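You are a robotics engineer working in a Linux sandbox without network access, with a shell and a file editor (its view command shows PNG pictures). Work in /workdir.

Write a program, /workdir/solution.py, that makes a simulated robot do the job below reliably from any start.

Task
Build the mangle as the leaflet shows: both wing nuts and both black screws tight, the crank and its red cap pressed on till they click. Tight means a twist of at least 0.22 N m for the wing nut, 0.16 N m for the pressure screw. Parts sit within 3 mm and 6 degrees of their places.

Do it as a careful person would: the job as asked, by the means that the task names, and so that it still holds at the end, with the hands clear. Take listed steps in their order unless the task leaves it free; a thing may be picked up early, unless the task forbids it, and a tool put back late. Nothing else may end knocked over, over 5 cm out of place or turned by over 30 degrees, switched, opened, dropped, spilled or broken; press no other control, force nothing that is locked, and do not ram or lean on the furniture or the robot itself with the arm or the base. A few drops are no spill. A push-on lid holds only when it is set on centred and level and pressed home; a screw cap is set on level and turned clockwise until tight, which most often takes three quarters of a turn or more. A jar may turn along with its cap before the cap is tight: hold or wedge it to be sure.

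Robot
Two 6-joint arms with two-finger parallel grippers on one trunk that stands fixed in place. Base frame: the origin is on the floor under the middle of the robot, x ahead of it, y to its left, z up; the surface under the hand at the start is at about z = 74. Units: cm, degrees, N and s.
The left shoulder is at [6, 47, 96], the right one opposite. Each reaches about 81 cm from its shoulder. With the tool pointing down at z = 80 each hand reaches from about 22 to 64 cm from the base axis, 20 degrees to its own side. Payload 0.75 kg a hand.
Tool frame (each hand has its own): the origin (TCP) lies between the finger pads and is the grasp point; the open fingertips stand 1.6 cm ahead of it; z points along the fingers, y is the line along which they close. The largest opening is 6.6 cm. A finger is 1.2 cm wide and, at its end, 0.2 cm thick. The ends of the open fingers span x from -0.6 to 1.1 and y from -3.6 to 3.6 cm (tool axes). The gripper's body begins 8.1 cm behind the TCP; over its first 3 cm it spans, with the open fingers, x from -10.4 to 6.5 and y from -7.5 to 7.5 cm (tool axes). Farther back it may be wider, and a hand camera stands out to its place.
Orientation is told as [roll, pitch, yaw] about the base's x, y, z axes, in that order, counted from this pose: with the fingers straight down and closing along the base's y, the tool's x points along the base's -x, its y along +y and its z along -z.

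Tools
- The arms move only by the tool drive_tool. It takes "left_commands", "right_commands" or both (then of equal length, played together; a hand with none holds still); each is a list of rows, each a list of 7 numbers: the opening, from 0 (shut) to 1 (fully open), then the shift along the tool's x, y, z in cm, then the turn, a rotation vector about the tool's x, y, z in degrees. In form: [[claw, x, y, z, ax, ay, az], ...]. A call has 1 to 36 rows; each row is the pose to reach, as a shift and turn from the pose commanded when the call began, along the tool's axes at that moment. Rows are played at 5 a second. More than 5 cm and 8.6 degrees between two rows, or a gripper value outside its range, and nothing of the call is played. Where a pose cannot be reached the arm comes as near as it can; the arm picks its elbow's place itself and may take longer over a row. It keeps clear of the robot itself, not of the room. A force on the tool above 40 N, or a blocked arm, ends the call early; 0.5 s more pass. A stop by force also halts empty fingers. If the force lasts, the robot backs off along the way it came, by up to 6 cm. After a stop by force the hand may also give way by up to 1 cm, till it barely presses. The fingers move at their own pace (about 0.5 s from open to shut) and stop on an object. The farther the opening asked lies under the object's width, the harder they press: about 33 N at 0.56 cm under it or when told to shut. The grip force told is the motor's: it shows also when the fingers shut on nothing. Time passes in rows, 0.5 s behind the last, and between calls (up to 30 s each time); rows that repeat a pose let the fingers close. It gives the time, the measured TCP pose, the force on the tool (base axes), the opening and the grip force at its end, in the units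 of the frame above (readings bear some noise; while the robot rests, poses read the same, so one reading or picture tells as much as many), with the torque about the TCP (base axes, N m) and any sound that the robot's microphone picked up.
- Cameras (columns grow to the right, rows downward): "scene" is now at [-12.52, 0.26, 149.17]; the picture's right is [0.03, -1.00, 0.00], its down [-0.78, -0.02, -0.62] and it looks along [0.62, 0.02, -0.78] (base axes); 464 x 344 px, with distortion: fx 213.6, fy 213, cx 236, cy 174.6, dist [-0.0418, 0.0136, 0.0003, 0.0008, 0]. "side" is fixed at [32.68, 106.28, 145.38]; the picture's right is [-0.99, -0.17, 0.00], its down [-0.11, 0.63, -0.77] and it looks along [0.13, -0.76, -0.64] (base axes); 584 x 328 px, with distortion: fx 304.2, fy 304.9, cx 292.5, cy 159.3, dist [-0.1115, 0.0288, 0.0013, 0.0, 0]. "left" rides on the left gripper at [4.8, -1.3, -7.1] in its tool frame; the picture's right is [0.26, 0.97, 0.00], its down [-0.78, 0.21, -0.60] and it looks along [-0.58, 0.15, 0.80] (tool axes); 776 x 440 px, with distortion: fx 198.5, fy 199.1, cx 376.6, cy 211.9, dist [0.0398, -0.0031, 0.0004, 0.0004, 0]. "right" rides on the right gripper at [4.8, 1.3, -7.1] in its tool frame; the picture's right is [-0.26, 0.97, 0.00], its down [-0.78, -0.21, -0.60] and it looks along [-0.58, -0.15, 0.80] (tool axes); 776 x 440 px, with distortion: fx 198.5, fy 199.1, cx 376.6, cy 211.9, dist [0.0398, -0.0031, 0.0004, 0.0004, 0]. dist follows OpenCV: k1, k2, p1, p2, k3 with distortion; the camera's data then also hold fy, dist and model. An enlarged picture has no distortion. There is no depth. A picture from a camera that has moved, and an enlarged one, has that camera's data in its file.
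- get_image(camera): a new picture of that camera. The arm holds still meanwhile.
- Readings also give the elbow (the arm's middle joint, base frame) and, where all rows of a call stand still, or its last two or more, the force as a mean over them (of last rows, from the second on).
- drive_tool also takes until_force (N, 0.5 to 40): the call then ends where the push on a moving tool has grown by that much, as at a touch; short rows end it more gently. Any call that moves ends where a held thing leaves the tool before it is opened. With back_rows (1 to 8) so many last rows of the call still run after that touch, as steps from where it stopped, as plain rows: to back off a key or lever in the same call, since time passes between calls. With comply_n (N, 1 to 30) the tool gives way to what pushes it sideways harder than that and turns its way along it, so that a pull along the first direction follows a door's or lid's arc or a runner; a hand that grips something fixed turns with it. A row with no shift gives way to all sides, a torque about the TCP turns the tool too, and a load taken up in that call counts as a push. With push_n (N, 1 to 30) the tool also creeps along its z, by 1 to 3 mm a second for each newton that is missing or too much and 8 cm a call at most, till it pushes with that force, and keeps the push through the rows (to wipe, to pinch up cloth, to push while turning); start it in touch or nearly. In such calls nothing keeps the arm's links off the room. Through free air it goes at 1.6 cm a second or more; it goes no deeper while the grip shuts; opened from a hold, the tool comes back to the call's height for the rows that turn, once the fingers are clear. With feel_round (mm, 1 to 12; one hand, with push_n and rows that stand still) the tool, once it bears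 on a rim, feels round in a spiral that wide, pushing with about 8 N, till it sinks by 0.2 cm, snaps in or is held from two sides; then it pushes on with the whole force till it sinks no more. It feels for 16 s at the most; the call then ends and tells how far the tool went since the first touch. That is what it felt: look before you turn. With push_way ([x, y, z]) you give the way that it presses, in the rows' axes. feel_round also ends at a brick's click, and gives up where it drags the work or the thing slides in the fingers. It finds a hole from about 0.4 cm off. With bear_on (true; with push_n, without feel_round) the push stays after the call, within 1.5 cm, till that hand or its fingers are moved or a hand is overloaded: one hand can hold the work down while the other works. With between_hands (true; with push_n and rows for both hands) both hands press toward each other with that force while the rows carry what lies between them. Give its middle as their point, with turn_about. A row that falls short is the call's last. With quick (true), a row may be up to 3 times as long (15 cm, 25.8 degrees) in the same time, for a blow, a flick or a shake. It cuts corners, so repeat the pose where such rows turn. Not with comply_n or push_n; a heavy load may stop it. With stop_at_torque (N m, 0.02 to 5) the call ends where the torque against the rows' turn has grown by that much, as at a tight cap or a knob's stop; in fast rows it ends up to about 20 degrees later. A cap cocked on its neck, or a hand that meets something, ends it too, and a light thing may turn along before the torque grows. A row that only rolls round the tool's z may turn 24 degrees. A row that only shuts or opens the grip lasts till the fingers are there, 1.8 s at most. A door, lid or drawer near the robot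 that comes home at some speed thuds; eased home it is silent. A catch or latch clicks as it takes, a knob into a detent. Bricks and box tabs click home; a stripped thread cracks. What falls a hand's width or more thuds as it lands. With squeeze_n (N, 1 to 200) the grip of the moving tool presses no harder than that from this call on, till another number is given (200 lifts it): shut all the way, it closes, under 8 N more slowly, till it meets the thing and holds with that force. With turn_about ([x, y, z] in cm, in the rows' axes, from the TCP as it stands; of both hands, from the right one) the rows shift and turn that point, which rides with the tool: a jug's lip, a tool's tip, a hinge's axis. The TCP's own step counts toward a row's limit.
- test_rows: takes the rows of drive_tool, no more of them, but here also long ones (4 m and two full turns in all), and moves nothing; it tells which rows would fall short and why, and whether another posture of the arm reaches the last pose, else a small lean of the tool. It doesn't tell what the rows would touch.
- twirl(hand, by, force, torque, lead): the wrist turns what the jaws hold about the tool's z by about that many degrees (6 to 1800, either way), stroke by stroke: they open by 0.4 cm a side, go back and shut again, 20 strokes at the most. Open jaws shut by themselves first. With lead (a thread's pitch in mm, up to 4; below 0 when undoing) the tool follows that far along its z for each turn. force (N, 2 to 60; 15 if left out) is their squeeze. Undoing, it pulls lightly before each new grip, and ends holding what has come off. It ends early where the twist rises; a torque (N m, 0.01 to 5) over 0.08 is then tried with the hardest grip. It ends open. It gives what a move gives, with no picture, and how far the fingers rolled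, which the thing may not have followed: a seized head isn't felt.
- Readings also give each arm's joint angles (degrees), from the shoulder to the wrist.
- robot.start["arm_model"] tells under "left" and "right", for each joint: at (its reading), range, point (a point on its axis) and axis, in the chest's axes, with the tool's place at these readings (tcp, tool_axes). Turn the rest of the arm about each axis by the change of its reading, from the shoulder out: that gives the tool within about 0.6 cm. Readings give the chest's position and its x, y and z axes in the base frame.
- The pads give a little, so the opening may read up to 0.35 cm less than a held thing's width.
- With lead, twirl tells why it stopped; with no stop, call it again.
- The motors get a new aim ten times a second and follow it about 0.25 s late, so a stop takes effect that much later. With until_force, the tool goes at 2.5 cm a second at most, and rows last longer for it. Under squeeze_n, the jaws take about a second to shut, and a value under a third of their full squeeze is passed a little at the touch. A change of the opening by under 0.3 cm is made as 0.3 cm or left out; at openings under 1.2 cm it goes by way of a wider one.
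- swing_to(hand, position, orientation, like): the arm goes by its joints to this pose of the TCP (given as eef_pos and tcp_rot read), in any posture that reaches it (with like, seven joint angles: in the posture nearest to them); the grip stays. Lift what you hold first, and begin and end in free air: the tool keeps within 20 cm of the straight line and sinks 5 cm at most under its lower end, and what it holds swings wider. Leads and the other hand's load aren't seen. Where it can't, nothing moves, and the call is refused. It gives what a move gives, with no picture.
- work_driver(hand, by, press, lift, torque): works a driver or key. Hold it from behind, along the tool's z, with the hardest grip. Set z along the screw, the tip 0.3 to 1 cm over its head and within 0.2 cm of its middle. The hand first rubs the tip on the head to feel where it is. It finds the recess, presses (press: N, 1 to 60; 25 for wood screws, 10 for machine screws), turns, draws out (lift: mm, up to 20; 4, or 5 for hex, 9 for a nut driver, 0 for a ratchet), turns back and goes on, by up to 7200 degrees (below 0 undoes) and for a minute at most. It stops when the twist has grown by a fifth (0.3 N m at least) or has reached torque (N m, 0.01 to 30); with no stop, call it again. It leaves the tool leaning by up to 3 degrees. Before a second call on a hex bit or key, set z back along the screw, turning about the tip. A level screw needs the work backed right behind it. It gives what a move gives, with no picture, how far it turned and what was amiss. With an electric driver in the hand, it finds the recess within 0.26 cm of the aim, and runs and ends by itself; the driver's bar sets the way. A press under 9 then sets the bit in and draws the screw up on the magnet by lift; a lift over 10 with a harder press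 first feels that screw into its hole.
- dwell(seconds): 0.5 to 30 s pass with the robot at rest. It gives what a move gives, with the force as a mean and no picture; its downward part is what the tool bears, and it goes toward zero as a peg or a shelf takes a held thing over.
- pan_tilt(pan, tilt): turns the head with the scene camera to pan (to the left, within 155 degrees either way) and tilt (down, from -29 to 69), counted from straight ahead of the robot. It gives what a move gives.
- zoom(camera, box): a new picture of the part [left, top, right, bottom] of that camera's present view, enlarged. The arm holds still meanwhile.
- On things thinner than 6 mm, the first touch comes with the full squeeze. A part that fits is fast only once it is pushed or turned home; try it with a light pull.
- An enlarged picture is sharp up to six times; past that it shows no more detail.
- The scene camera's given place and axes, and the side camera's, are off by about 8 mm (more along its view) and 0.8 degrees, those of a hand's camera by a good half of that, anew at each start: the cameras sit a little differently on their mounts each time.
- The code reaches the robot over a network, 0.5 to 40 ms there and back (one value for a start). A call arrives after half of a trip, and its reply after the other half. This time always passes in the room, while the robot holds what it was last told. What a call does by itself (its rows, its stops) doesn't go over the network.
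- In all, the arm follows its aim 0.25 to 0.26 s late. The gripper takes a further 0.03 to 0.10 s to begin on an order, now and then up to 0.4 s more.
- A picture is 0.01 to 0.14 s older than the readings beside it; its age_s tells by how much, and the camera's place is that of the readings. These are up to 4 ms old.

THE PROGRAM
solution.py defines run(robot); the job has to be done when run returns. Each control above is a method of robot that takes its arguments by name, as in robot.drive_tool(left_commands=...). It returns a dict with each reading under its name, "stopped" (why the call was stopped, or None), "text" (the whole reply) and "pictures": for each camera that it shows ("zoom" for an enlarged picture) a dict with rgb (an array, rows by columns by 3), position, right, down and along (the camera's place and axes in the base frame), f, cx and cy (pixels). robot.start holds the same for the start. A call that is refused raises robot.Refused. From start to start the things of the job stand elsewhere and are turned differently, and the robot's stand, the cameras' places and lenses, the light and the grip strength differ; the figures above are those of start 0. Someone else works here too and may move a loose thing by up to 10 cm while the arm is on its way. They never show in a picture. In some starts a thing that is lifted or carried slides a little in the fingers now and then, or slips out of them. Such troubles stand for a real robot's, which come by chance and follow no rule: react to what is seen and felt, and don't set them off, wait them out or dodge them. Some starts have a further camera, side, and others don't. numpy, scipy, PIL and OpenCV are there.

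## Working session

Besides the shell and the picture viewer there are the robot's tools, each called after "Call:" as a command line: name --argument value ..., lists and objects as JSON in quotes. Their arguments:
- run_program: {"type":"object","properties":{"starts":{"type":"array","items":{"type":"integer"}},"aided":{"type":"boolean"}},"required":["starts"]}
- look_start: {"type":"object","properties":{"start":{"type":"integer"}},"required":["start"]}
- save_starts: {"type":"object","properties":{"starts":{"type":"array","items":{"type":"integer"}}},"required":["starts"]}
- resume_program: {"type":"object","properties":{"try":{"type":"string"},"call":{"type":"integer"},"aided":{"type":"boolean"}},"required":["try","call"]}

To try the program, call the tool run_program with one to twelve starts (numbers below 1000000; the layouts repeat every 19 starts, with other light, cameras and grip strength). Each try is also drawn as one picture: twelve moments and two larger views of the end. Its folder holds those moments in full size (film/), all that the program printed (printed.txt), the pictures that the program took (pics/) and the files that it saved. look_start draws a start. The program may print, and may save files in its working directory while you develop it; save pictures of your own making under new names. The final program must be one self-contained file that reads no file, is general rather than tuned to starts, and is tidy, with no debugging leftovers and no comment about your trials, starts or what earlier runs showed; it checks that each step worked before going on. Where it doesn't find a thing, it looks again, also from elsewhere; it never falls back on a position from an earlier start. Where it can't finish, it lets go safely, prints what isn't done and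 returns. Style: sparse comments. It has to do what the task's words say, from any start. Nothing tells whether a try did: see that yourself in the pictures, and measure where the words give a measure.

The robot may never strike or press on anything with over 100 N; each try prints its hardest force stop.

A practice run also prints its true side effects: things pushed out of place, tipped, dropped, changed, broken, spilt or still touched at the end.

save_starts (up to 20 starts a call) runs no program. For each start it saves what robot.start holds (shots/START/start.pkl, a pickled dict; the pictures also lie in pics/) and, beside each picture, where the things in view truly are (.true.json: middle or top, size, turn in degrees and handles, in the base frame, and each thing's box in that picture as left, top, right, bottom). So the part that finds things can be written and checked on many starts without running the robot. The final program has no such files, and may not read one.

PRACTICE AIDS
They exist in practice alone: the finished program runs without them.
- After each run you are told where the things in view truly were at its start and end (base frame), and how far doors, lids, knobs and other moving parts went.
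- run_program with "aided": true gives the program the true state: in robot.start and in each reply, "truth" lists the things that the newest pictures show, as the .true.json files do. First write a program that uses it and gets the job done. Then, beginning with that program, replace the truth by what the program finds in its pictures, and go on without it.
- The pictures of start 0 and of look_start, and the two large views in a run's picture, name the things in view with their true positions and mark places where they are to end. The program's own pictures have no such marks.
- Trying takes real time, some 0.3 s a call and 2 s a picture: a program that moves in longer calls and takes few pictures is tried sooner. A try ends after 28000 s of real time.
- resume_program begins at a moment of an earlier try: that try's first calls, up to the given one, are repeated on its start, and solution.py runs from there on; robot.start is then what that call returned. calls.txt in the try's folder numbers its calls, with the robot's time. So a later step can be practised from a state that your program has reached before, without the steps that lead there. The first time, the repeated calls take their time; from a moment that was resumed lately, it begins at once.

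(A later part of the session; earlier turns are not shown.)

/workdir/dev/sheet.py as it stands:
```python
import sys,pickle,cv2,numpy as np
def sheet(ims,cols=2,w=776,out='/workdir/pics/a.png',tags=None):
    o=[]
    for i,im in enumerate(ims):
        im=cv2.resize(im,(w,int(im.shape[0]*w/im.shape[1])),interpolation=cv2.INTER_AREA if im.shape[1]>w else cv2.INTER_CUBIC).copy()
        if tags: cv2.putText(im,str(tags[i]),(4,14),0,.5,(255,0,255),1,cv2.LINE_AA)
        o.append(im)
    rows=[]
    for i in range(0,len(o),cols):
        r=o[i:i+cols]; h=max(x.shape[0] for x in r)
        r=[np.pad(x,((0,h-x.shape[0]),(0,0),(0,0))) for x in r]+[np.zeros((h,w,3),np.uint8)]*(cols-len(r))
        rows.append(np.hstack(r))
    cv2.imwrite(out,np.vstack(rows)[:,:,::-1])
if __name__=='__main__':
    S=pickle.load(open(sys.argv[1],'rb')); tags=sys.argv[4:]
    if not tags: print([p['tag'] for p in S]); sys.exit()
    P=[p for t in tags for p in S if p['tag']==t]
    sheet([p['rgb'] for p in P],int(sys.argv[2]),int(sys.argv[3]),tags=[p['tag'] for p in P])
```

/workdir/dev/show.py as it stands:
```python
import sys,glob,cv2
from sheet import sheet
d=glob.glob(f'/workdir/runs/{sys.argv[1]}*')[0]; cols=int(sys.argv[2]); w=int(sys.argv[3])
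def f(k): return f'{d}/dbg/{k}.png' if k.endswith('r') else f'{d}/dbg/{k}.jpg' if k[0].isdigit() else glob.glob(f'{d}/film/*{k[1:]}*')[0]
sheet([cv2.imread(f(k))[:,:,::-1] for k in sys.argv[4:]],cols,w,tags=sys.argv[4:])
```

```bash
cd /workdir/dev; cat walk.py job.py
```

```text
from hands import *

# ---------------------------------------------------------------- bringing the frame within reach

FRICTION_RADIUS = 14.3
FOOT = np.array([(x, k * 7.7) for x in np.linspace(-12.2, 12.2, 15) for k in (1, -1)]
                + [(k * 12.2, y) for y in np.linspace(-6, 6, 8) for k in (1, -1)])
HORNS = np.array([(-WALL_X, -7.0), (WALL_X, -7.0)])
LEFT_WRISTS = np.array([(k * WALL_X, 0, 45.5) for k in (1, -1)] + [(k * WALL_X, k * STUD_Y, 43.5) for k in (1, -1)]
                       + [(0, 12.0, 30.0)])
RIGHT_WRISTS = np.array([(33.0, 0, 13.0), (39.0, 0, 13.0)])


def state_of(T):
    return np.array([T[0, 3], T[1, 3], yaw_of(T)])


def stand(state):
    return flat(state[0], state[1], TABLE, state[2])


def placed(states, points):
    """Points of the frame in the base frame, for many states (x, y, yaw) of it."""
    a = np.radians(states[..., 2:])
    x, y = points[..., 0], points[..., 1]
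    return np.stack([states[..., :1] + np.cos(a) * x - np.sin(a) * y, states[..., 1:2] + np.sin(a) * x + np.cos(a) * y], -1)


def towed(states, horns, pulls, steps=6):
    """The states that the frame passes while one of its points is drawn along a line."""
    path, d = [states], pulls / steps
    for _ in range(steps):
        r = placed(path[-1], horns[:, None])[:, 0] - path[-1][:, :2]
        t = np.c_[-r[:, 1], r[:, 0]]
        spin = (t * d).sum(1, keepdims=True) / (FRICTION_RADIUS ** 2 + (r * r).sum(1, keepdims=True))
        path.append(path[-1] + np.c_[d - spin * t, np.degrees(spin)])
    return np.stack(path[1:], 1)


def reserve(arm, states, wrists):
    """How much reach an arm has left at the worst of some places for its wrist."""
    across = np.linalg.norm(placed(states, wrists) - arm.chain.base[:2], axis=-1)
    return arm.chain.upper + arm.chain.fore - np.hypot(across, TABLE + wrists[:, 2] - arm.chain.base[2]).max(-1)


def shaft_grasp(x, lean=20):
    """The tool's pose, in the frame's axes, with its pads round the drive shaft."""
    return upright(x, 0, 6.0, 180, 90 - lean) @ shift(-PAD_X, 0, -1.0)


class Walker(Hands):
    def reach_left(self, states):
        return np.minimum(reserve(self.left, states, LEFT_WRISTS), reserve(self.right, states, RIGHT_WRISTS))

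    def elbow_room(self, skip=()):
        """A function that gives the frame's clearance in each of its states."""
        cloud = self.world.cloud(self.world.parts_of(self.world.frame) + list(skip))
        low, high = self.free_map(cloud[cloud[:, 2] < TABLE + 1.7]), self.free_map(cloud)
        return lambda states: np.minimum(low(placed(states, FOOT)).min(-1), high(placed(states, FOOT * (0.92, 0.83))).min(-1))

    def small_things(self):
        return [t for t in self.world.things if t.mark and t.name in HOLDS and t.kind.size < 6]

    def corridor(self, goal):
        """Points on the stretch of table that the frame sweeps on its way."""
        here = state_of(self.world.frame.T)
        inner = np.mgrid[-12.2:12.3:1.22, -7.7:7.8:1.1].reshape(2, -1).T
        points = placed(here + np.linspace(0, 1, 8)[:, None] * (goal - here), inner).reshape(-1, 2)
        return np.c_[points, np.full(len(points), TABLE)]

    def hindrances(self, state):
        """The small things to be moved before the frame goes here; None if the job could not be done here."""
        frame, F = self.world.frame, stand(state)
        qs = [self.right.solve(F @ shaft_grasp(x)) for x in (13, 19)]
        if any(q is None or abs(q[4]) < 15 for q in qs):
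            return None
        kept, swept = frame.mark, cKDTree(self.corridor(state)[:, :2])
        frame.lay(F)
        rollers = all(self.options(self.left, t, grasps(t.name), first=True)
                      for t in self.world.things if t.mark and 'roller' in t.name)
        near = [(swept.query(apply(t.T, t.kind.cloud)[:, :2])[0].min(), t) for t in self.small_things() if rollers]
        found = [t for d, t in near if d < 1.0 or d < 9 and not self.can_shift(t)]
        frame.mark = kept
        return found if rollers and all(self.can_shift(t) for t in found) else None

    def choose_stand(self):
        here, small = state_of(self.world.frame.T), self.small_things()
        states = np.mgrid[28:60:1.0, here[1] - 16:here[1] + 17:1.0, -135:-64:5].reshape(3, -1).T
        states = np.vstack([here, states[self.reach_left(states) > 0.8]])
        reach, room = self.reach_left(states), self.elbow_room(small)(states)
        walls = placed(states, np.array([(WALL_X, y) for y in (-4, 0, 4)]))
        crowd = sum(np.linalg.norm(walls - t.T[:2, 3], axis=2).min(1) < 8.5 for t in small)
        effort = np.linalg.norm((states - here) * (0.6, 1, 0.2), axis=1)
        value = 1.2 * np.minimum(reach, 3) + 0.8 * np.minimum(room, 2.5) - 0.1 * effort - 0.25 * crowd - (effort > 0)
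        value[(room < 1.0) | (reach < 0.8)] = -np.inf
        for _ in range(80):
            state = states[value.argmax()]
            if np.isinf(value.max()):
                break
            found = self.hindrances(state)
            if found is not None:
                return state, found
            value[np.abs((states - state) * (1, 1, 0.2)).sum(1) < 1.5] = -np.inf
        raise Trouble('no place for the frame within reach')

    def plan_tows(self, goal):
        """First pulls of the best ways to a goal: the bracket to take and the frame's poses on the way."""
        here = state_of(self.world.frame.T)
        clearance = self.elbow_room()
        need = min(clearance(here), clearance(goal), 1.3) - 0.1
        moves = np.array([(k, length * math.cos(a), length * math.sin(a)) for k in (0, 1)
                          for length in (1.5, 3, 5, 7.5, 10, 13) for a in np.arange(24) * np.pi / 12])
        states, firsts, spent, ends = here[None], np.array([-1]), np.zeros(1), {}
        for depth in range(6):
            i, j = (a.ravel() for a in np.mgrid[:len(states), :len(moves)])
            horns = HORNS[moves[j, 0].astype(int)]
            paths = towed(states[i], horns, moves[j, 1:])
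            off = np.linalg.norm((paths[:, -1] - goal) * (1, 1, 0.25), axis=1)
            cost = spent[i] + 0.9 + 0.03 * np.linalg.norm(moves[j, 1:], axis=1)
            k = np.argsort(off + cost)[:6000]
            wrists = placed(paths[k], (horns[k] - (0, 17))[:, None, None])[:, :, 0] - self.left.chain.base[:2]
            room = clearance(paths[k]).min(1)
            keep = (room >= need) & (np.linalg.norm(wrists, axis=2).max(1) < 59)
            k, room = k[keep], room[keep]
            if not len(k):
                break
            cost[k] += 0.5 * np.maximum(2.5 - room, 0)
            first = np.where(firsts[i] < 0, j, firsts[i])
            for n in k[:600]:
                ends[first[n]] = min(ends.get(first[n], 1e9), 2 * off[n] + cost[n])
            k = k[np.sort(np.unique(np.round(paths[k, -1] * (0.8, 0.8, 0.3)), axis=0, return_index=True)[1])][:120]
            states, firsts, spent = paths[k, -1], first[k], cost[k]
        for j in sorted(ends, key=ends.get):
            horn = HORNS[int(moves[j, 0])]
            yield horn, [stand(s) for s in towed(here[None], horn[None], moves[j, None, 1:])[0]]

    def horn_grasp(self, horn, path):
        frame, arm = self.world.frame, self.left
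        cloud = self.world.cloud(self.world.parts_of(frame))
        own = apply(frame.T, frame.kind.cloud)
        best = (-1e9, None)
        for yaw, lean in [(90, lean) for lean in (45, 55, 65)] + [(-90, -lean) for lean in (35, 45, 55, 65)]:
            G = upright(*horn, 6.0, yaw, lean) @ shift(-PAD_X, 0, -0.4)
            values = [self.rate(arm, frame.T @ G, np.vstack([cloud, own]), 3.6)]
            values += [self.rate(arm, F @ G, cloud, 3.6) for F in (path[len(path) // 2], path[-1])]
            if None not in values and min(values) + abs(lean) / 20 > best[0]:
                best = (min(values) + abs(lean) / 20, G)
        return best[1]

    def tow(self, G, path):
        """Draws the frame over the table by one of its brackets."""
        frame, arm = self.world.frame, self.left
        self.use(arm)
        planned = frame.T
        arm.travel(backed(frame.T @ G, 6), 3.6)
        self.locate(arm)
        if gap(planned, frame.T)[0] > 1.5:
            return
        path = [frame.T @ inv(planned) @ F for F in path]
        arm.line(frame.T @ G)
        arm.settle(frame.T @ G, 0.15, tries=2)
        arm.grip(0, 60)
        self.log(f'tow grip {arm.opening} to {state_of(path[-1])}')  #DBG
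        if 0.9 < arm.opening < 1.8:
            end = path[-1] @ G
            reply = arm.trace([F @ G for F in path], False)
            self.log(f'towed {untwist(inv(path[-1]) @ arm.T @ inv(G))} f {arm.force} {arm.opening}')  #DBG
            short = (end - arm.T)[:3, 3] * (1, 1, 0)
            if not reply['stopped'] and np.linalg.norm(short) > 0.5:
                arm.send([pose(short * s * min(1, 2.5 / np.linalg.norm(short))) @ arm.command for s in (0.5, 1)])
                self.log(f'towed {untwist(inv(path[-1]) @ arm.T @ inv(G))} f {arm.force} {arm.opening}')  #DBG
            for _ in range(2):
                arm.relax()
            reached = min([frame.T] + path, key=lambda F: gap(F @ G, arm.T)[0])
            frame.lay(pose((arm.T - reached @ G)[:3, 3] * (1, 1, 0)) @ reached)
        arm.grip(3.6)
        arm.line(backed(arm.T, 6))
        guess = frame.T  #DBG
        horn = shift(*G[:3, 3])
        self.locate(arm, [frame.T @ horn @ turn(0, 0, a) @ inv(horn) for a in (-12, -8, -4, 4, 8, 12)])
        self.log(f'frame {state_of(frame.T)} off the guess {untwist(inv(guess) @ frame.T)[[0, 1, 5]]}')  #DBG

    def park(self, thing, goal):
        """Moves a thing to the left, out of the way of the frame and of the hands that will work on it."""
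        around = apply(stand(goal), np.mgrid[-19:26:1.0, -17:14:1.0, :1].reshape(3, -1).T)
        avoid = np.vstack([self.corridor(goal), around])
        self.shift_thing(thing, lambda: self.free_places(thing, avoid, 0.06),
                         lambda place: self.options(self.left, thing, grasps(thing.name), place, True))

    def walk_frame(self):
        """Walks the frame, bracket by bracket, to where the hands can work on all of it."""
        frame, goal = self.world.frame, None
        for count in range(16):
            here = state_of(frame.T)
            if count % 4 == 0:
                goal, hindrances = self.choose_stand()
                for thing in hindrances:
                    self.park(thing, goal)
            enough = min(2.0, self.reach_left(goal) - 0.6) if count < 8 else 0.6
            self.log(f'walk {here} reach {self.reach_left(here):.1f} goal {goal} {self.reach_left(goal):.1f}')  #DBG
            if self.reach_left(here) > max(enough, 0.6) and self.hindrances(here) == []:
                return
            tows = ((self.horn_grasp(horn, path), path) for horn, path in self.plan_tows(goal))
            G, path = next((tow for tow in tows if tow[0] is not None), (None, None))
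            if G is None:
                break
            self.tow(G, path)
        raise Trouble('the frame could not be brought within reach')
from walk import *

# ---------------------------------------------------------------- the leaflet's steps

SIDES = (-1, 1)
DRIVE_Z, PRESS_Z, RED_Z, SPRING_Z, BUTTON_Z = 6.0, 10.0, 9.64, 11.84, 13.98
NUDGES = [(0, 0), (0, 0), (0.1, 0), (-0.1, 0), (0, 0.12), (0, -0.12), (0.2, 0), (-0.2, 0)]


class Job(Walker):
    def loose(self, name):
        """The nearest thing of a kind that is not yet built in."""
        things = [t for t in self.world.all(name) if not t.within(self.world.frame)]
        if not things:
            raise Trouble(f'no {name} to be found')
        return min(things, key=lambda t: np.linalg.norm(t.T[:3, 3] - self.left.chain.base))

    def seatings(self, thing, seat, hover, drop):
        """The grasps from which a thing can be let go at most drop above its seat: value, grasp, seat and height."""
        arm, frame = self.left, self.world.frame
        cloud, opening = self.world.cloud([thing]), min(HOLDS[thing.name][0] + 0.6, OPEN)
        found, known = [], {}
        for G in grasps(thing.name):
            period = thing.kind.period
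            spins = np.arange(0, 360, period) if period else np.array([0, 180]) - yaw_of(G[:, 1:])
            for spin in spins:
                goal = frame.T @ seat @ turn(0, 0, spin) @ G
                key = (np.round(goal, 2) + 0.0).tobytes()
                if key not in known:
                    known[key] = None
                    qs = [arm.solve(raised(goal, h), slack=0.5) for h in (0, hover)]
                    if all(q is not None and abs(q[4]) > 12 for q in qs):
                        rooms = ((h, arm.room(raised(goal, h), cloud, opening)) for h in np.arange(0, drop + 0.01, 0.2))
                        known[key] = next(((-0.6 * h + 0.3 * min(r[0], 1.5) - (qs[0][5] / 140) ** 2, h) for h, r in rooms
                                           if r[0] > 0.4 and r[1] > 0.08), None)
                if known[key]:
                    found.append((known[key][0], G, seat @ turn(0, 0, spin), known[key][1]))
        return found

    def fetch(self, thing, seat, hover, drop=0.0):
        """Takes a thing in the left hand in a way that suits its seat; gives the seat and the height to let go at."""
        seatings = self.seatings(thing, seat, hover, drop)
        if not seatings:
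            raise Trouble(f'no way to put in the {thing.name}')
        best = max(s[0] for s in seatings)
        seatings = [s for s in seatings if s[0] > best - 2.0]
        takes = self.bring(thing, list({id(s[1]): s[1] for s in seatings}.values()))
        _, G, opening, seat, height = max(((value + s[0], G, opening, *s[2:]) for value, G, opening in takes
                                           for s in seatings if s[1] is G), key=lambda option: option[0])
        self.log(f'fetch {thing.name} lean {angle(G[:3, 2], -EZ):.0f} height {height:.1f}')  #DBG
        return (seat, height) if self.take(self.left, thing, G, opening) else None

    def aim(self, arm, thing, seat):
        """The tool's pose that has a held thing at a seat in the frame."""
        return self.world.frame.T @ seat @ inv(thing.seat)

    def sight_in(self, arm, thing):
        """Finds the frame and the held thing in the hand's pictures."""
        sight = self.locate(arm)
        self.holds(arm, thing, sight if thing.kind.size > 5 else None)

    def sink(self, arm, goal, start, end, step):
        """Lowers the tool from one height over a goal to another, till it meets something; gives the height reached."""
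        for height in np.linspace(start, end, math.ceil((start - end) / step) + 1)[1:]:
            arm.line(raised(goal, height), min(step / 2, 0.5), False)
            over = arm.T[2, 3] - goal[2, 3] - height
            self.log(f'  sink {height:.2f} miss {self.world.frame.T[:3, :3].T @ (arm.T - raised(goal, height))[:3, 3]} {gap(arm.T, goal)[1]:.1f} fz {arm.force[2]}')  #DBG
            if over > 0.4:
                break
        return arm.T[2, 3] - goal[2, 3]

    def thread(self, arm, thing, seat, entry, depth, points, nudges=NUDGES):
        """Lines a held thing up over its seat and lowers it till it has gone in by some depth; gives the tool's goal."""
        for nudge in nudges:
            arm.line(raised(self.aim(arm, thing, seat), entry + 0.5), 1.0)
            self.sight_in(arm, thing)
            goal = self.aim(arm, thing, shift(*nudge, 0) @ seat)
            arm.settle(raised(goal, entry + 0.25), 0.05, apply(thing.seat, points), 4)
            self.log(f'  settle {arm.misses}')  #DBG
            if self.sink(arm, goal, entry + 0.25, entry - depth, 0.3) < entry - depth + 0.3:
                return self.aim(arm, thing, seat)
        raise Trouble(f'the {thing.name} does not go in')

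    def release(self, arm, thing, seat, lift):
        arm.relax()
        arm.grip(min(HOLDS[thing.name][0] + 0.7, OPEN))
        thing.attach(self.world.frame, seat)
        arm.line(self.above(arm, arm.T, lift))

    def seated(self, arm, thing, play=(0.1, 0.1, 0.3)):
        """Checks in a picture that a thing sits at its seat."""
        self.locate(arm)
        sight = self.sight_of(arm, thing, 1.0)
        A = carry(pose(R=thing.seat[:3, :3].T))
        prior = np.linalg.inv(A @ np.diag([*play, 1.0, 1.0, 1.0]) ** 2 @ A.T)
        fit = self.world.track(sight, thing, prior, 0.4)
        seen = inv(self.world.frame.T) @ sight.camera @ fit.T
        self.log(f'seated {thing.name} {fit.score:.2f} n {fit.count} off {(seen - thing.seat)[:3, 3]} {rotvec(seen @ inv(thing.seat))}', sight, [thing], fit)  #DBG
        return True

    def drop_in(self, name, seat, entry, hover, drop=0.0, depth=0.6, points=((0, 0, 0),)):
        """Puts a thing in from above; entry is the height over its seat at which it first can catch on something."""
        arm, thing = self.left, self.loose(name)

        def action():
            plan = self.fetch(thing, seat, hover, drop)
            if plan is None:
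                return False
            place, height = plan
            arm.travel(raised(self.aim(arm, thing, place), hover))
            self.sight_in(arm, thing)
            goal = self.thread(arm, thing, place, entry, depth, points)
            self.sink(arm, goal, entry - depth, height - 0.1 * (height == 0), 1.5)
            self.release(arm, thing, place, max(hover - height - 2, 3))
            return self.seated(arm, thing)
        self.persist(thing, action, 'put in')

    def put_pan(self):
        arm, pan, seat = self.left, self.loose('pan'), shift(0, 0, 1.2)

        def action():
            plan = self.fetch(pan, seat, 3.0)
            if plan is None:
                return False
            place = plan[0]
            arm.travel(self.aim(arm, pan, shift(0, -14, 3) @ place))
            self.sight_in(arm, pan)
            arm.line(self.aim(arm, pan, shift(0, -12, 2) @ place))
            goal = self.thread(arm, pan, place, 0.9, 0.95, [(8, 4, 0), (-8, -4, 0)])
            self.release(arm, pan, place, 3.0)
            self.seated(arm, pan)
            arm.line(self.world.frame.T @ shift(0, -12, 0) @ inv(self.world.frame.T) @ arm.T)
            return True
        self.persist(pan, action, 'put in')

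    def prepare(self):
        frame, bar, pan = self.world.frame, self.loose('top bar'), self.loose('pan')
        ahead = state_of(frame.T) - (max(frame.T[0, 3] - 35, 0), 0, 0)
        self.park(bar, ahead)
        if not self.seatings(pan, shift(0, 0, 1.2), 3.0, 0):
            self.bring(pan, grasps('pan'))
            self.park(pan, ahead)
            self.walk_frame()

    def put_brass(self):
        for k in SIDES:
            self.drop_in('brass bearing', shift(k * WALL_X, 0, 4.2), 12.0, 16.0, 6.0)

    def put_rollers(self):
        self.drop_in('drive roller', shift(0.07, 0, DRIVE_Z), 2.0, 15.5, depth=1.2)
        self.drop_in('blue roller', shift(0, 0, PRESS_Z), 2.5, 11.5, depth=1.5)

    def put_red(self):
        for k in SIDES:
            self.drop_in('red bearing', shift(k * WALL_X, 0, RED_Z), POST_TOP - RED_Z, 10.6, 2.4)

    def put_springs(self):
        for k in SIDES:
            self.drop_in('spring', shift(k * WALL_X, 0, SPRING_Z), 1.2, 8.4, 0.6)

    def put_buttons(self):
        for k in SIDES:
            self.drop_in('button', shift(k * WALL_X, 0, BUTTON_Z), 0.72, 6.3, 0.4, 0.5)

    def put_bar(self):
        self.drop_in('top bar', shift(0, 0, POST_TOP), 3.35, 5.0, points=[(k * WALL_X, k * STUD_Y, 0) for k in SIDES])
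```

```bash
cd /workdir/runs; echo ---0; cat 020_start0/log.txt; echo ---15; cat 020_start15/log.txt; ls 020_start0 020_start15
```

```text
---0
[16 14s] survey <1>
[18 31s] calibrate right mount 0.85 [ 0.1  0.  -0.  -1.   0.1 -1.8  0.3  0.3 -0.  -0.  -0.   0. ] <2>
[20 34s] calibrate right mount 0.85 [ 0.1  0.   0.  -1.2 -0.1 -1.8  0.2  0.3 -0.2 -0.1 -0.   0. ] <3>
[22 40s] calibrate right mount 0.88 [ 0.1 -0.1 -0.2 -0.9  0.3 -1.8  0.2  0.3 -0.4 -0.1 -0.2  0.1] <4>
[25 50s] calibrate left mount 0.84 [-0.   0.   0.1  0.8  0.3  0.1  0.2  0.4 -0.2 -0.1  0.   0. ] <5>
[27 54s] calibrate left mount 0.89 [-0.2 -0.3 -0.   1.2  0.9 -0.6  0.4  0.3 -0.3 -0.2  0.1  0.1] <6>
[29 60s] calibrate left mount 0.89 [-0.3 -0.2 -0.4  1.2  1.4 -0.9  0.4  0.1 -0.4 -0.2 -0.   0.2] <7>
[29 60s] === saved survey at call 29
[29 60s] shift top bar by left to [46. 80.] 180 lean 0
[31 66s] spot top bar 0.67 <8>
[36 71s] take top bar left miss [ 0.03 -0.02  0.1  -0.1  -0.01 -0.09] opening 2.56 settle [0.41, 0.06]
[39 79s] holds top bar 0.70 [-0.03  0.    0.02 -0.27 -0.72 -0.03] <9>
[43 83s] === saved prepare at call 43
[43 83s] shift pan by right to [37. 16.] 105 lean 35
[46 89s] spot pan 0.76 <10>
[53 96s] take pan right miss [-0.17  0.11  0.01  0.02 -0.5  -0.08] opening 0.22 settle [0.27, 0.17, 0.08, 0.23]
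[56 102s] holds pan 0.66 [ 0.07  0.   -0.12 -0.05  0.81 -0.14] <11>
[60 106s] fetch pan lean 15 height 0.0
[63 114s] spot pan 0.75 <12>
[71 122s] take pan left miss [-0.3   0.02  0.    0.02 -0.4  -0.1 ] opening 0.22 settle [0.31, 0.1, 0.1, 0.25]
[74 124s] locate 0.48 n 286 fix [-0.1   0.23  0.07  0.11  0.03 -0.02] <13>
[74 124s] holds pan 0.55 [ 0.13  0.18 -0.16  1.68  0.55 -0.62] <14>
[77 128s] locate failed 0.28 <15>
Traceback (most recent call last):
  File "/workdir/dev/hands.py", line 359, in persist
    if action():
       ~~~~~~^^
  File "/workdir/dev/job.py", line 129, in action
    goal = self.thread(arm, pan, place, 0.9, 0.95, [(8, 4, 0), (-8, -4, 0)])
  File "/workdir/dev/job.py", line 76, in thread
    self.sight_in(arm, thing)
    ~~~~~~~~~~~~~^^^^^^^^^^^^
  File "/workdir/dev/job.py", line 59, in sight_in
    sight = self.locate(arm)
  File "/workdir/dev/hands.py", line 181, in locate
    raise Lost(frame)
world.Lost: <world.Thing object at 0x7f2fcc9af0e0>

During handling of the above exception, another exception occurred:

Traceback (most recent call last):
  File "/workdir/dev/harness.py", line 57, in run
    try: f(robot)
         ~^^^^^^^
  File "solution.py", line 8, in run
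    if hasattr(J,step): getattr(J,step)(); J.save(step)
                        ~~~~~~~~~~~~~~~^^
  File "/workdir/dev/job.py", line 134, in put_pan
    self.persist(pan, action, 'put in')
    ~~~~~~~~~~~~^^^^^^^^^^^^^^^^^^^^^^^
  File "/workdir/dev/hands.py", line 362, in persist
    self.recover(lost.args[0] if lost.args else thing)
    ~~~~~~~~~~~~^^^^^^^^^^^^^^^^^^^^^^^^^^^^^^^^^^^^^^
  File "/workdir/dev/hands.py", line 384, in recover
    raise Trouble(f'lost the {thing.name}')
world.Trouble: lost the frame
---15
[16 14s] survey <1>
[19 32s] calibrate right mount 0.87 [ 0.3  0.1  0.1 -2.9  0.1 -4.5 -0.2  0.4 -0.2 -0.1 -0.1  0.1] <2>
[21 36s] calibrate right mount 0.79 [ 0.5  0.   0.1 -5.2  0.  -2.  -0.3  0.1 -0.4 -0.1 -0.   0.3] <3>
[23 42s] calibrate right mount 0.90 [ 0.4  0.   0.3 -5.5 -0.  -2.  -0.5  0.2 -0.2  0.   0.2  0.2] <4>
[26 51s] calibrate left mount 0.92 [-0.  -0.1 -0.1  3.9 -2.3  2.9 -0.3  0.3 -0.2 -0.2 -0.   0. ] <5>
[28 55s] calibrate left mount 0.86 [-0.2  0.   0.2  3.2 -2.4  3.1  0.1 -0.2  0.2 -0.5  0.1  0.1] <6>
[30 60s] calibrate left mount 0.86 [-0.3 -0.   0.4  3.3 -2.3  3.   0.2 -0.2  0.4 -0.4  0.2  0.2] <7>
[30 60s] === saved survey at call 30
[30 60s] shift top bar by left to [38. 75.] -105 lean 0
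[32 67s] spot top bar 0.68 <8>
[38 73s] take top bar left miss [ 0.15 -0.09 -0.02 -0.26  0.15 -0.27] opening 2.58 settle [0.31, 0.09, 0.24, 0.04]
   [40] drive_tool stopped=stopped in row 6 (left hand): the held thing left the tool; the commanded pose is now the measured one sound=None
Traceback (most recent call last):
  File "/workdir/dev/hands.py", line 359, in persist
    if action():
       ~~~~~~^^
  File "/workdir/dev/hands.py", line 370, in action
    return self.take(arm, thing, G, opening) and self.set_down(arm, thing, place, opening)
                                                 ~~~~~~~~~~~~~^^^^^^^^^^^^^^^^^^^^^^^^^^^^
  File "/workdir/dev/hands.py", line 330, in set_down
    arm.travel(self.above(arm, place @ inv(thing.seat), 3.5))
    ~~~~~~~~~~^^^^^^^^^^^^^^^^^^^^^^^^^^^^^^^^^^^^^^^^^^^^^^^
  File "/workdir/dev/arm.py", line 234, in travel
    reply = self.follow(path[:-1] + [0.3 * before + 0.7 * goal, goal])
  File "/workdir/dev/arm.py", line 199, in follow
    reply = self.send(poses, **options)
  File "/workdir/dev/arm.py", line 180, in send
    raise Lost
world.Lost

During handling of the above exception, another exception occurred:

Traceback (most recent call last):
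  File "/workdir/dev/harness.py", line 57, in run
    try: f(robot)
         ~^^^^^^^
  File "solution.py", line 8, in run
    if hasattr(J,step): getattr(J,step)(); J.save(step)
                        ~~~~~~~~~~~~~~~^^
  File "/workdir/dev/job.py", line 139, in prepare
    self.park(bar, ahead)
    ~~~~~~~~~^^^^^^^^^^^^
  File "/workdir/dev/walk.py", line 187, in park
    self.shift_thing(thing, lambda: self.free_places(thing, avoid, 0.06),
    ~~~~~~~~~~~~~~~~^^^^^^^^^^^^^^^^^^^^^^^^^^^^^^^^^^^^^^^^^^^^^^^^^^^^^
  File "/workdir/dev/hands.py", line 371, in shift_thing
    self.persist(thing, action, 'move')
    ~~~~~~~~~~~~^^^^^^^^^^^^^^^^^^^^^^^
  File "/workdir/dev/hands.py", line 362, in persist
    self.recover(lost.args[0] if lost.args else thing)
    ~~~~~~~~~~~~^^^^^^^^^^^^^^^^^^^^^^^^^^^^^^^^^^^^^^
  File "/workdir/dev/hands.py", line 384, in recover
    raise Trouble(f'lost the {thing.name}')
world.Trouble: lost the top bar
020_start0:
calls.txt
dbg
film
film.png
log.txt
pics
printed.txt
solution.py
state_prepare.pkl
state_survey.pkl

020_start15:
calls.txt
dbg
film
film.png
log.txt
pics
printed.txt
solution.py
state_survey.pkl
```

```bash
cd /workdir/dev; python show.py 020_start0 2 776 13 14 15 15r; cat ../runs/020_start15/printed.txt; tail -5 ../runs/020_start15/calls.txt | cut -c1-400
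```

```text
workdir/dev/hands.py", line 384, in recover
    raise Trouble(f'lost the {thing.name}')
world.Trouble: lost the top bar

real 55
36 71.2 s drive_tool
37 72.0 s drive_tool
38 72.9 s drive_tool
39 73.8 s drive_tool
40 75.7 s drive_tool
```

View /workdir/pics/a.png

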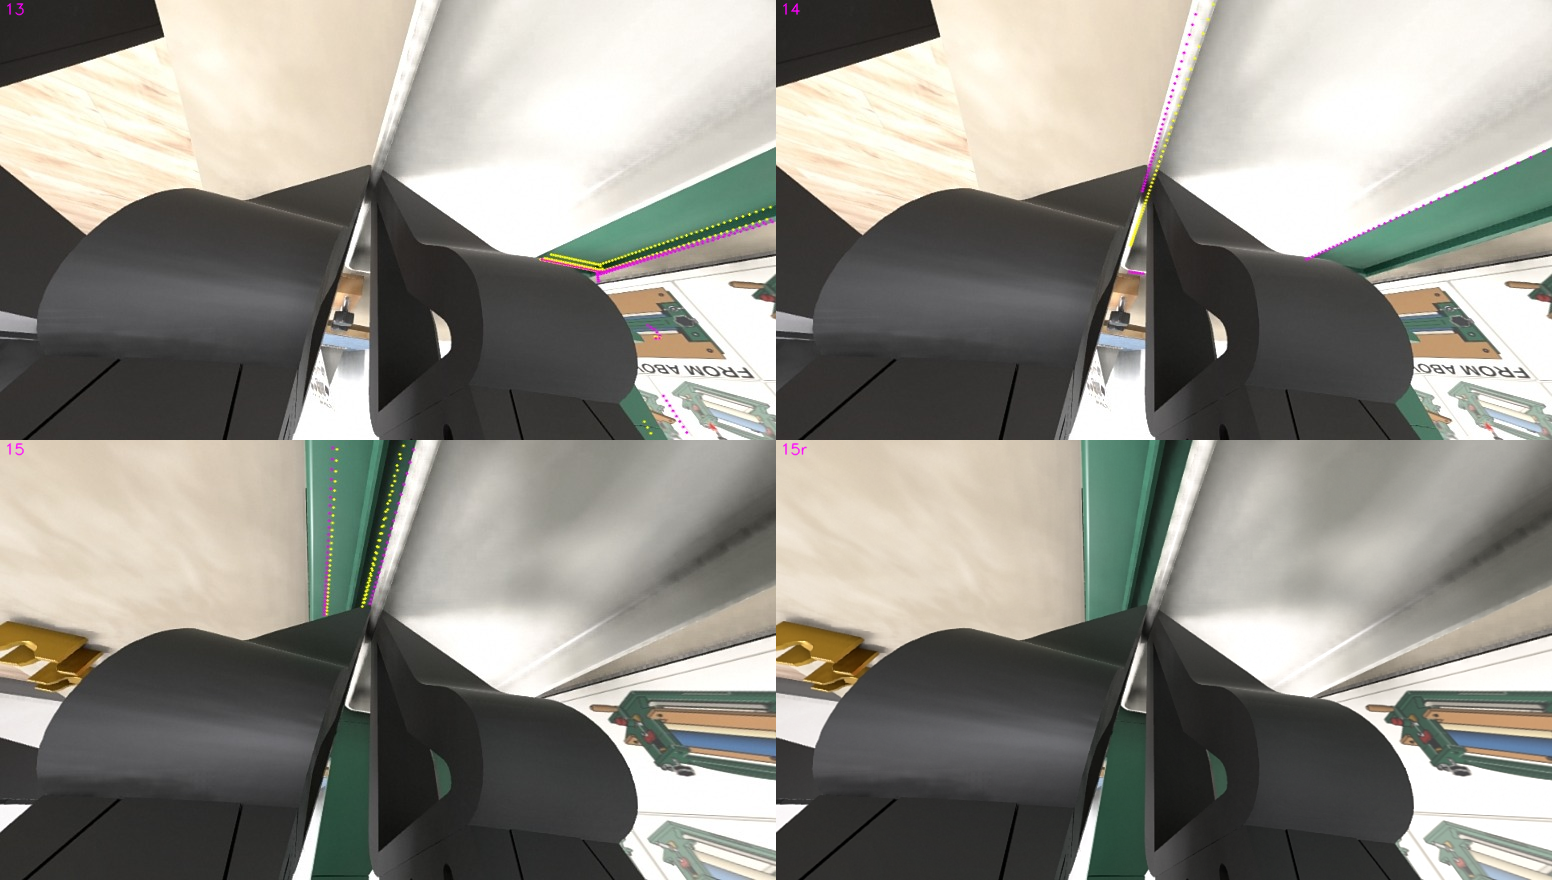

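```bash
cd /workdir; grep -h "locate\|sink\|settle \[" runs/018_start15/log.txt | head -30; cat shots/15/pics/*scene*.true.json | head -c 900; cat > solution.py <<'E'
import numpy as np, cv2
def run(robot):
    def show(r,tag):
        t=[x for x in r.get('truth',[]) if 'bar' in x['name']]
        print(tag,r.get('time'),r.get('left_eef_pos'),r.get('left_opening'),r.get('left_finger_force'),r.get('left_ft_force'),r.get('stopped'),[(x['centre'],x.get('yaw'),x.get('tilt')) for x in t])
    show(robot.start,'start')
    r=robot.get_image(camera='left'); show(r,'img'); cv2.imwrite('a0.png',r['pictures']['left']['rgb'][:,:,::-1])
    for i in range(3):
        r=robot.dwell(seconds=2); show(r,'dwell')
        r=robot.get_image(camera='left'); show(r,'img')
    for i in range(5):
        r=robot.drive_tool(left_commands=[[0,0,0,-1.5,0,0,0]]); show(r,'up')
        r=robot.get_image(camera='left'); show(r,'img')
    cv2.imwrite('a1.png',r['pictures']['left']['rgb'][:,:,::-1])
E
```

```text
[70 122s] locate 0.58 n 412 fix [-0.   -0.08  0.05 -0.17  0.04 -0.4 ] <13>
[73 126s] locate 0.60 n 202 fix [-0.    0.13  0.1   0.41 -0.23  0.96] <15>
[78 130s]   sink 0.85 miss [ 0.39 -0.25  0.13] [-0.16  0.19  0.34] f [-1.1  5.8  3.6]
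[79 132s]   sink 0.55 miss [ 0.78 -0.36  0.34] [-0.21  0.32  0.51] f [-0.7  5.7  7.1]
[81 133s] locate 0.61 n 212 fix [-0.06  0.03 -0.02 -0.2   0.07 -0.15] <17>
[86 137s]   sink 0.85 miss [-0.37 -0.02  0.05] [-0.24  0.07  0.02] f [-2.   3.3  1.6]
[87 138s]   sink 0.55 miss [-0.07  0.27  0.26] [-0.3   0.13  0.15] f [0.2 4.4 6.2]
[88 140s]   sink 0.25 miss [0.02 0.17 0.28] [-0.28  0.15  0.31] f [ 0.8  4.5 10.2]
[89 141s]   sink -0.05 miss [0.12 0.17 0.28] [-0.28  0.16  0.6 ] f [-1.9  4.7 14.5]
[91 142s] locate 0.58 n 203 fix [ 0.04 -0.01  0.03  0.03 -0.01 -0.05] <19>
[96 146s]   sink 0.85 miss [ 0.12  0.12 -0.22] [0.05 0.07 0.06] f [-2.9  1.6  0.5]
[97 147s]   sink 0.55 miss [0.22 0.04 0.02] [-0.11  0.02 -0.02] f [ 1.6  0.7 -0.5]
[98 148s]   sink 0.25 miss [ 0.31 -0.05  0.04] [-0.08  0.1   0.09] f [-3.   2.2 -1.1]
[99 149s]   sink -0.05 miss [ 0.39 -0.15  0.35] [-0.09  0.18  0.2 ] f [-3.7  3.4  2.8]
[103 152s] locate 0.51 n 355 fix [-0.04 -0.12  0.13 -0.63  0.15 -0.13] <21>
{"time_s": 0.0, "things": [{"name": "mangle frame", "centre": [56.1, 30.5, 83.8], "size": [24.4, 17.2, 19.6], "yaw": -97.0, "tilt": 0, "foot_top_z": [74.0, 93.6], "box": [169, 141, 227, 190]}, {"name": "drip pan", "centre": [57.3, -7.7, 75.0], "size": [17.0, 10.0, 2.0], "yaw": -82.0, "tilt": 0, "foot_top_z": [74.0, 76.0], "box": [256, 171, 292, 189]}, {"name": "drive roller", "centre": [52.2, 48.6, 76.8], "size": [4.0, 4.0, 27.7], "yaw": -91.0, "tilt": 90, "foot_top_z": [74.6, 78.9], "box": [150, 157, 173, 194]}, {"name": "pressure roller", "centre": [50.9, 56.3, 76.8], "size": [4.0, 4.0, 24.8], "yaw": -91.0, "tilt": 90, "foot_top_z": [74.6, 78.9], "box": [135, 156, 159, 191]}, {"name": "top bar", "centre": [34.8, 31.5, 75.3], "size": [23.6, 9.2, 2.6], "yaw": -100.0, "tilt": 0, "foot_top_z": [74.0, 76.6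], "box": [157, 192, 213, 224]}, {"name": "brass bearing", "centre": [31.7, 12.6, 75.1
```

Call:
resume_program --try "020_start15" --call 39 --aided true

```text
start 15: the program ran to its end; ended at 85 s after 17 calls; force stops 0; side effects: mg bar is still touched; picture: runs/021_start15/film.png
truly, at the start (base frame, cm): mangle frame middle [56.1, 30.5, 83.8], turned -97.0 degrees; drip pan middle [57.3, -7.7, 75.0], turned -82.0 degrees; drive roller middle [52.2, 48.6, 76.8], turned -91.0 degrees; pressure roller middle [50.9, 56.3, 76.8], turned -91.0 degrees; top bar middle [34.8, 31.5, 75.3], turned -100.0 degrees; brass bearing middle [31.7, 12.6, 75.1], turned -89.0 degrees; sliding bearing middle [39.8, 15.3, 75.7], turned -93.0 degrees; coil spring middle [38.8, 0.4, 75.4], turned -88.0 degrees; spring button middle [32.9, 2.2, 74.7], turned -116.0 degrees; feed board middle [60.2, 66.1, 74.5], turned 7.0 degrees; brass bearing middle [31.6, 7.4, 75.1], turned -69.0 degrees; sliding bearing middle [39.4, 10.5, 75.7], turned -86.0 degrees; coil spring middle [43.6, 0.7, 75.4], turned -67.0 degrees; spring button middle [34.4, -2.6, 74.7], turned -116.0 degrees; feed board middle [58.6, 79.5, 74.5], turned 2.0 degrees; wing nut middle [55.6, 7.3, 75.0], turned 5.0 degrees
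truly, at the end (base frame, cm): mangle frame middle [56.1, 30.5, 83.8], turned -97.0 degrees; drip pan middle [57.3, -7.7, 75.0], turned -82.0 degrees; drive roller middle [52.2, 48.6, 76.8], turned -91.0 degrees; pressure roller middle [50.9, 56.3, 76.8], turned -91.0 degrees; top bar middle [34.6, 31.3, 86.0], turned -101.0 degrees; brass bearing middle [31.7, 12.6, 75.1], turned -89.0 degrees; sliding bearing middle [39.8, 15.3, 75.7], turned -93.0 degrees; coil spring middle [38.8, 0.4, 75.4], turned -88.0 degrees; spring button middle [32.9, 2.2, 74.7], turned -116.0 degrees; feed board middle [60.2, 66.1, 74.5], turned 7.0 degrees; brass bearing middle [31.6, 7.4, 75.1], turned -69.0 degrees; sliding bearing middle [39.4, 10.5, 75.7], turned -86.0 degrees; coil spring middle [43.6, 0.7, 75.4], turned -67.0 degrees; spring button middle [34.4, -2.6, 74.7], turned -116.0 degrees; feed board middle [58.6, 79.5, 74.5], turned 2.0 degrees; wing nut middle [55.6, 7.3, 75.0], turned 5.0 degrees
start 73.8 [34.74, 31.53, 79.36] 2.58 32.8 [0.1, 0.5, -8.8] None [([34.6, 31.7, 78.6], -101.0, 1)]
img None None None None None None [([34.6, 31.7, 78.6], -101.0, 1)]
dwell 76.3 [34.78, 31.51, 79.42] 2.58 32.5 [0.1, 0.8, -7.6] None [([34.6, 31.7, 78.7], -101.0, 1)]
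img None None None None None None [([34.6, 31.7, 78.7], -101.0, 1)]
dwell 78.9 [34.82, 31.48, 79.49] 2.58 33.0 [0.8, 0.0, -8.0] None [([34.7, 31.6, 78.7], -101.0, 0)]
img None None None None None None [([34.7, 31.6, 78.7], -101.0, 0)]
dwell 81.4 [34.87, 31.45, 79.53] 2.58 32.7 [0.4, 0.0, -6.5] None [([34.7, 31.6, 78.8], -101.0, 0)]
img None None None None None None [([34.7, 31.6, 78.8], -101.0, 0)]
up 82.1 [34.86, 31.52, 80.8] 2.58 33.1 [-0.4, 0.4, -7.7] None [([34.7, 31.6, 80.1], -101.0, 1)]
img None None None None None None [([34.7, 31.6, 80.1], -101.0, 1)]
up 82.9 [34.81, 31.5, 82.29] 2.58 33.3 [0.2, 0.6, -7.1] None [([34.6, 31.6, 81.5], -101.0, 1)]
img None None None None None None [([34.6, 31.6, 81.6], -101.0, 1)]
up 83.6 [34.83, 31.44, 83.79] 2.58 32.9 [-0.6, -0.3, -7.0] None [([34.6, 31.5, 83.0], -100.0, 1)]
img None None None None None None [([34.6, 31.5, 83.0], -100.0, 1)]
up 84.3 [34.88, 31.37, 85.24] 2.58 32.9 [0.3, 0.1, -7.6] None [([34.6, 31.4, 84.5], -101.0, 1)]
img None None None None None None [([34.6, 31.4, 84.5], -101.0, 1)]
up 85.1 [34.84, 31.33, 86.8] 2.58 33.2 [-0.6, 0.4, -7.9] None [([34.6, 31.3, 86.0], -101.0, 1)]
img None None None None None None [([34.6, 31.3, 86.0], -101.0, 1)]
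```

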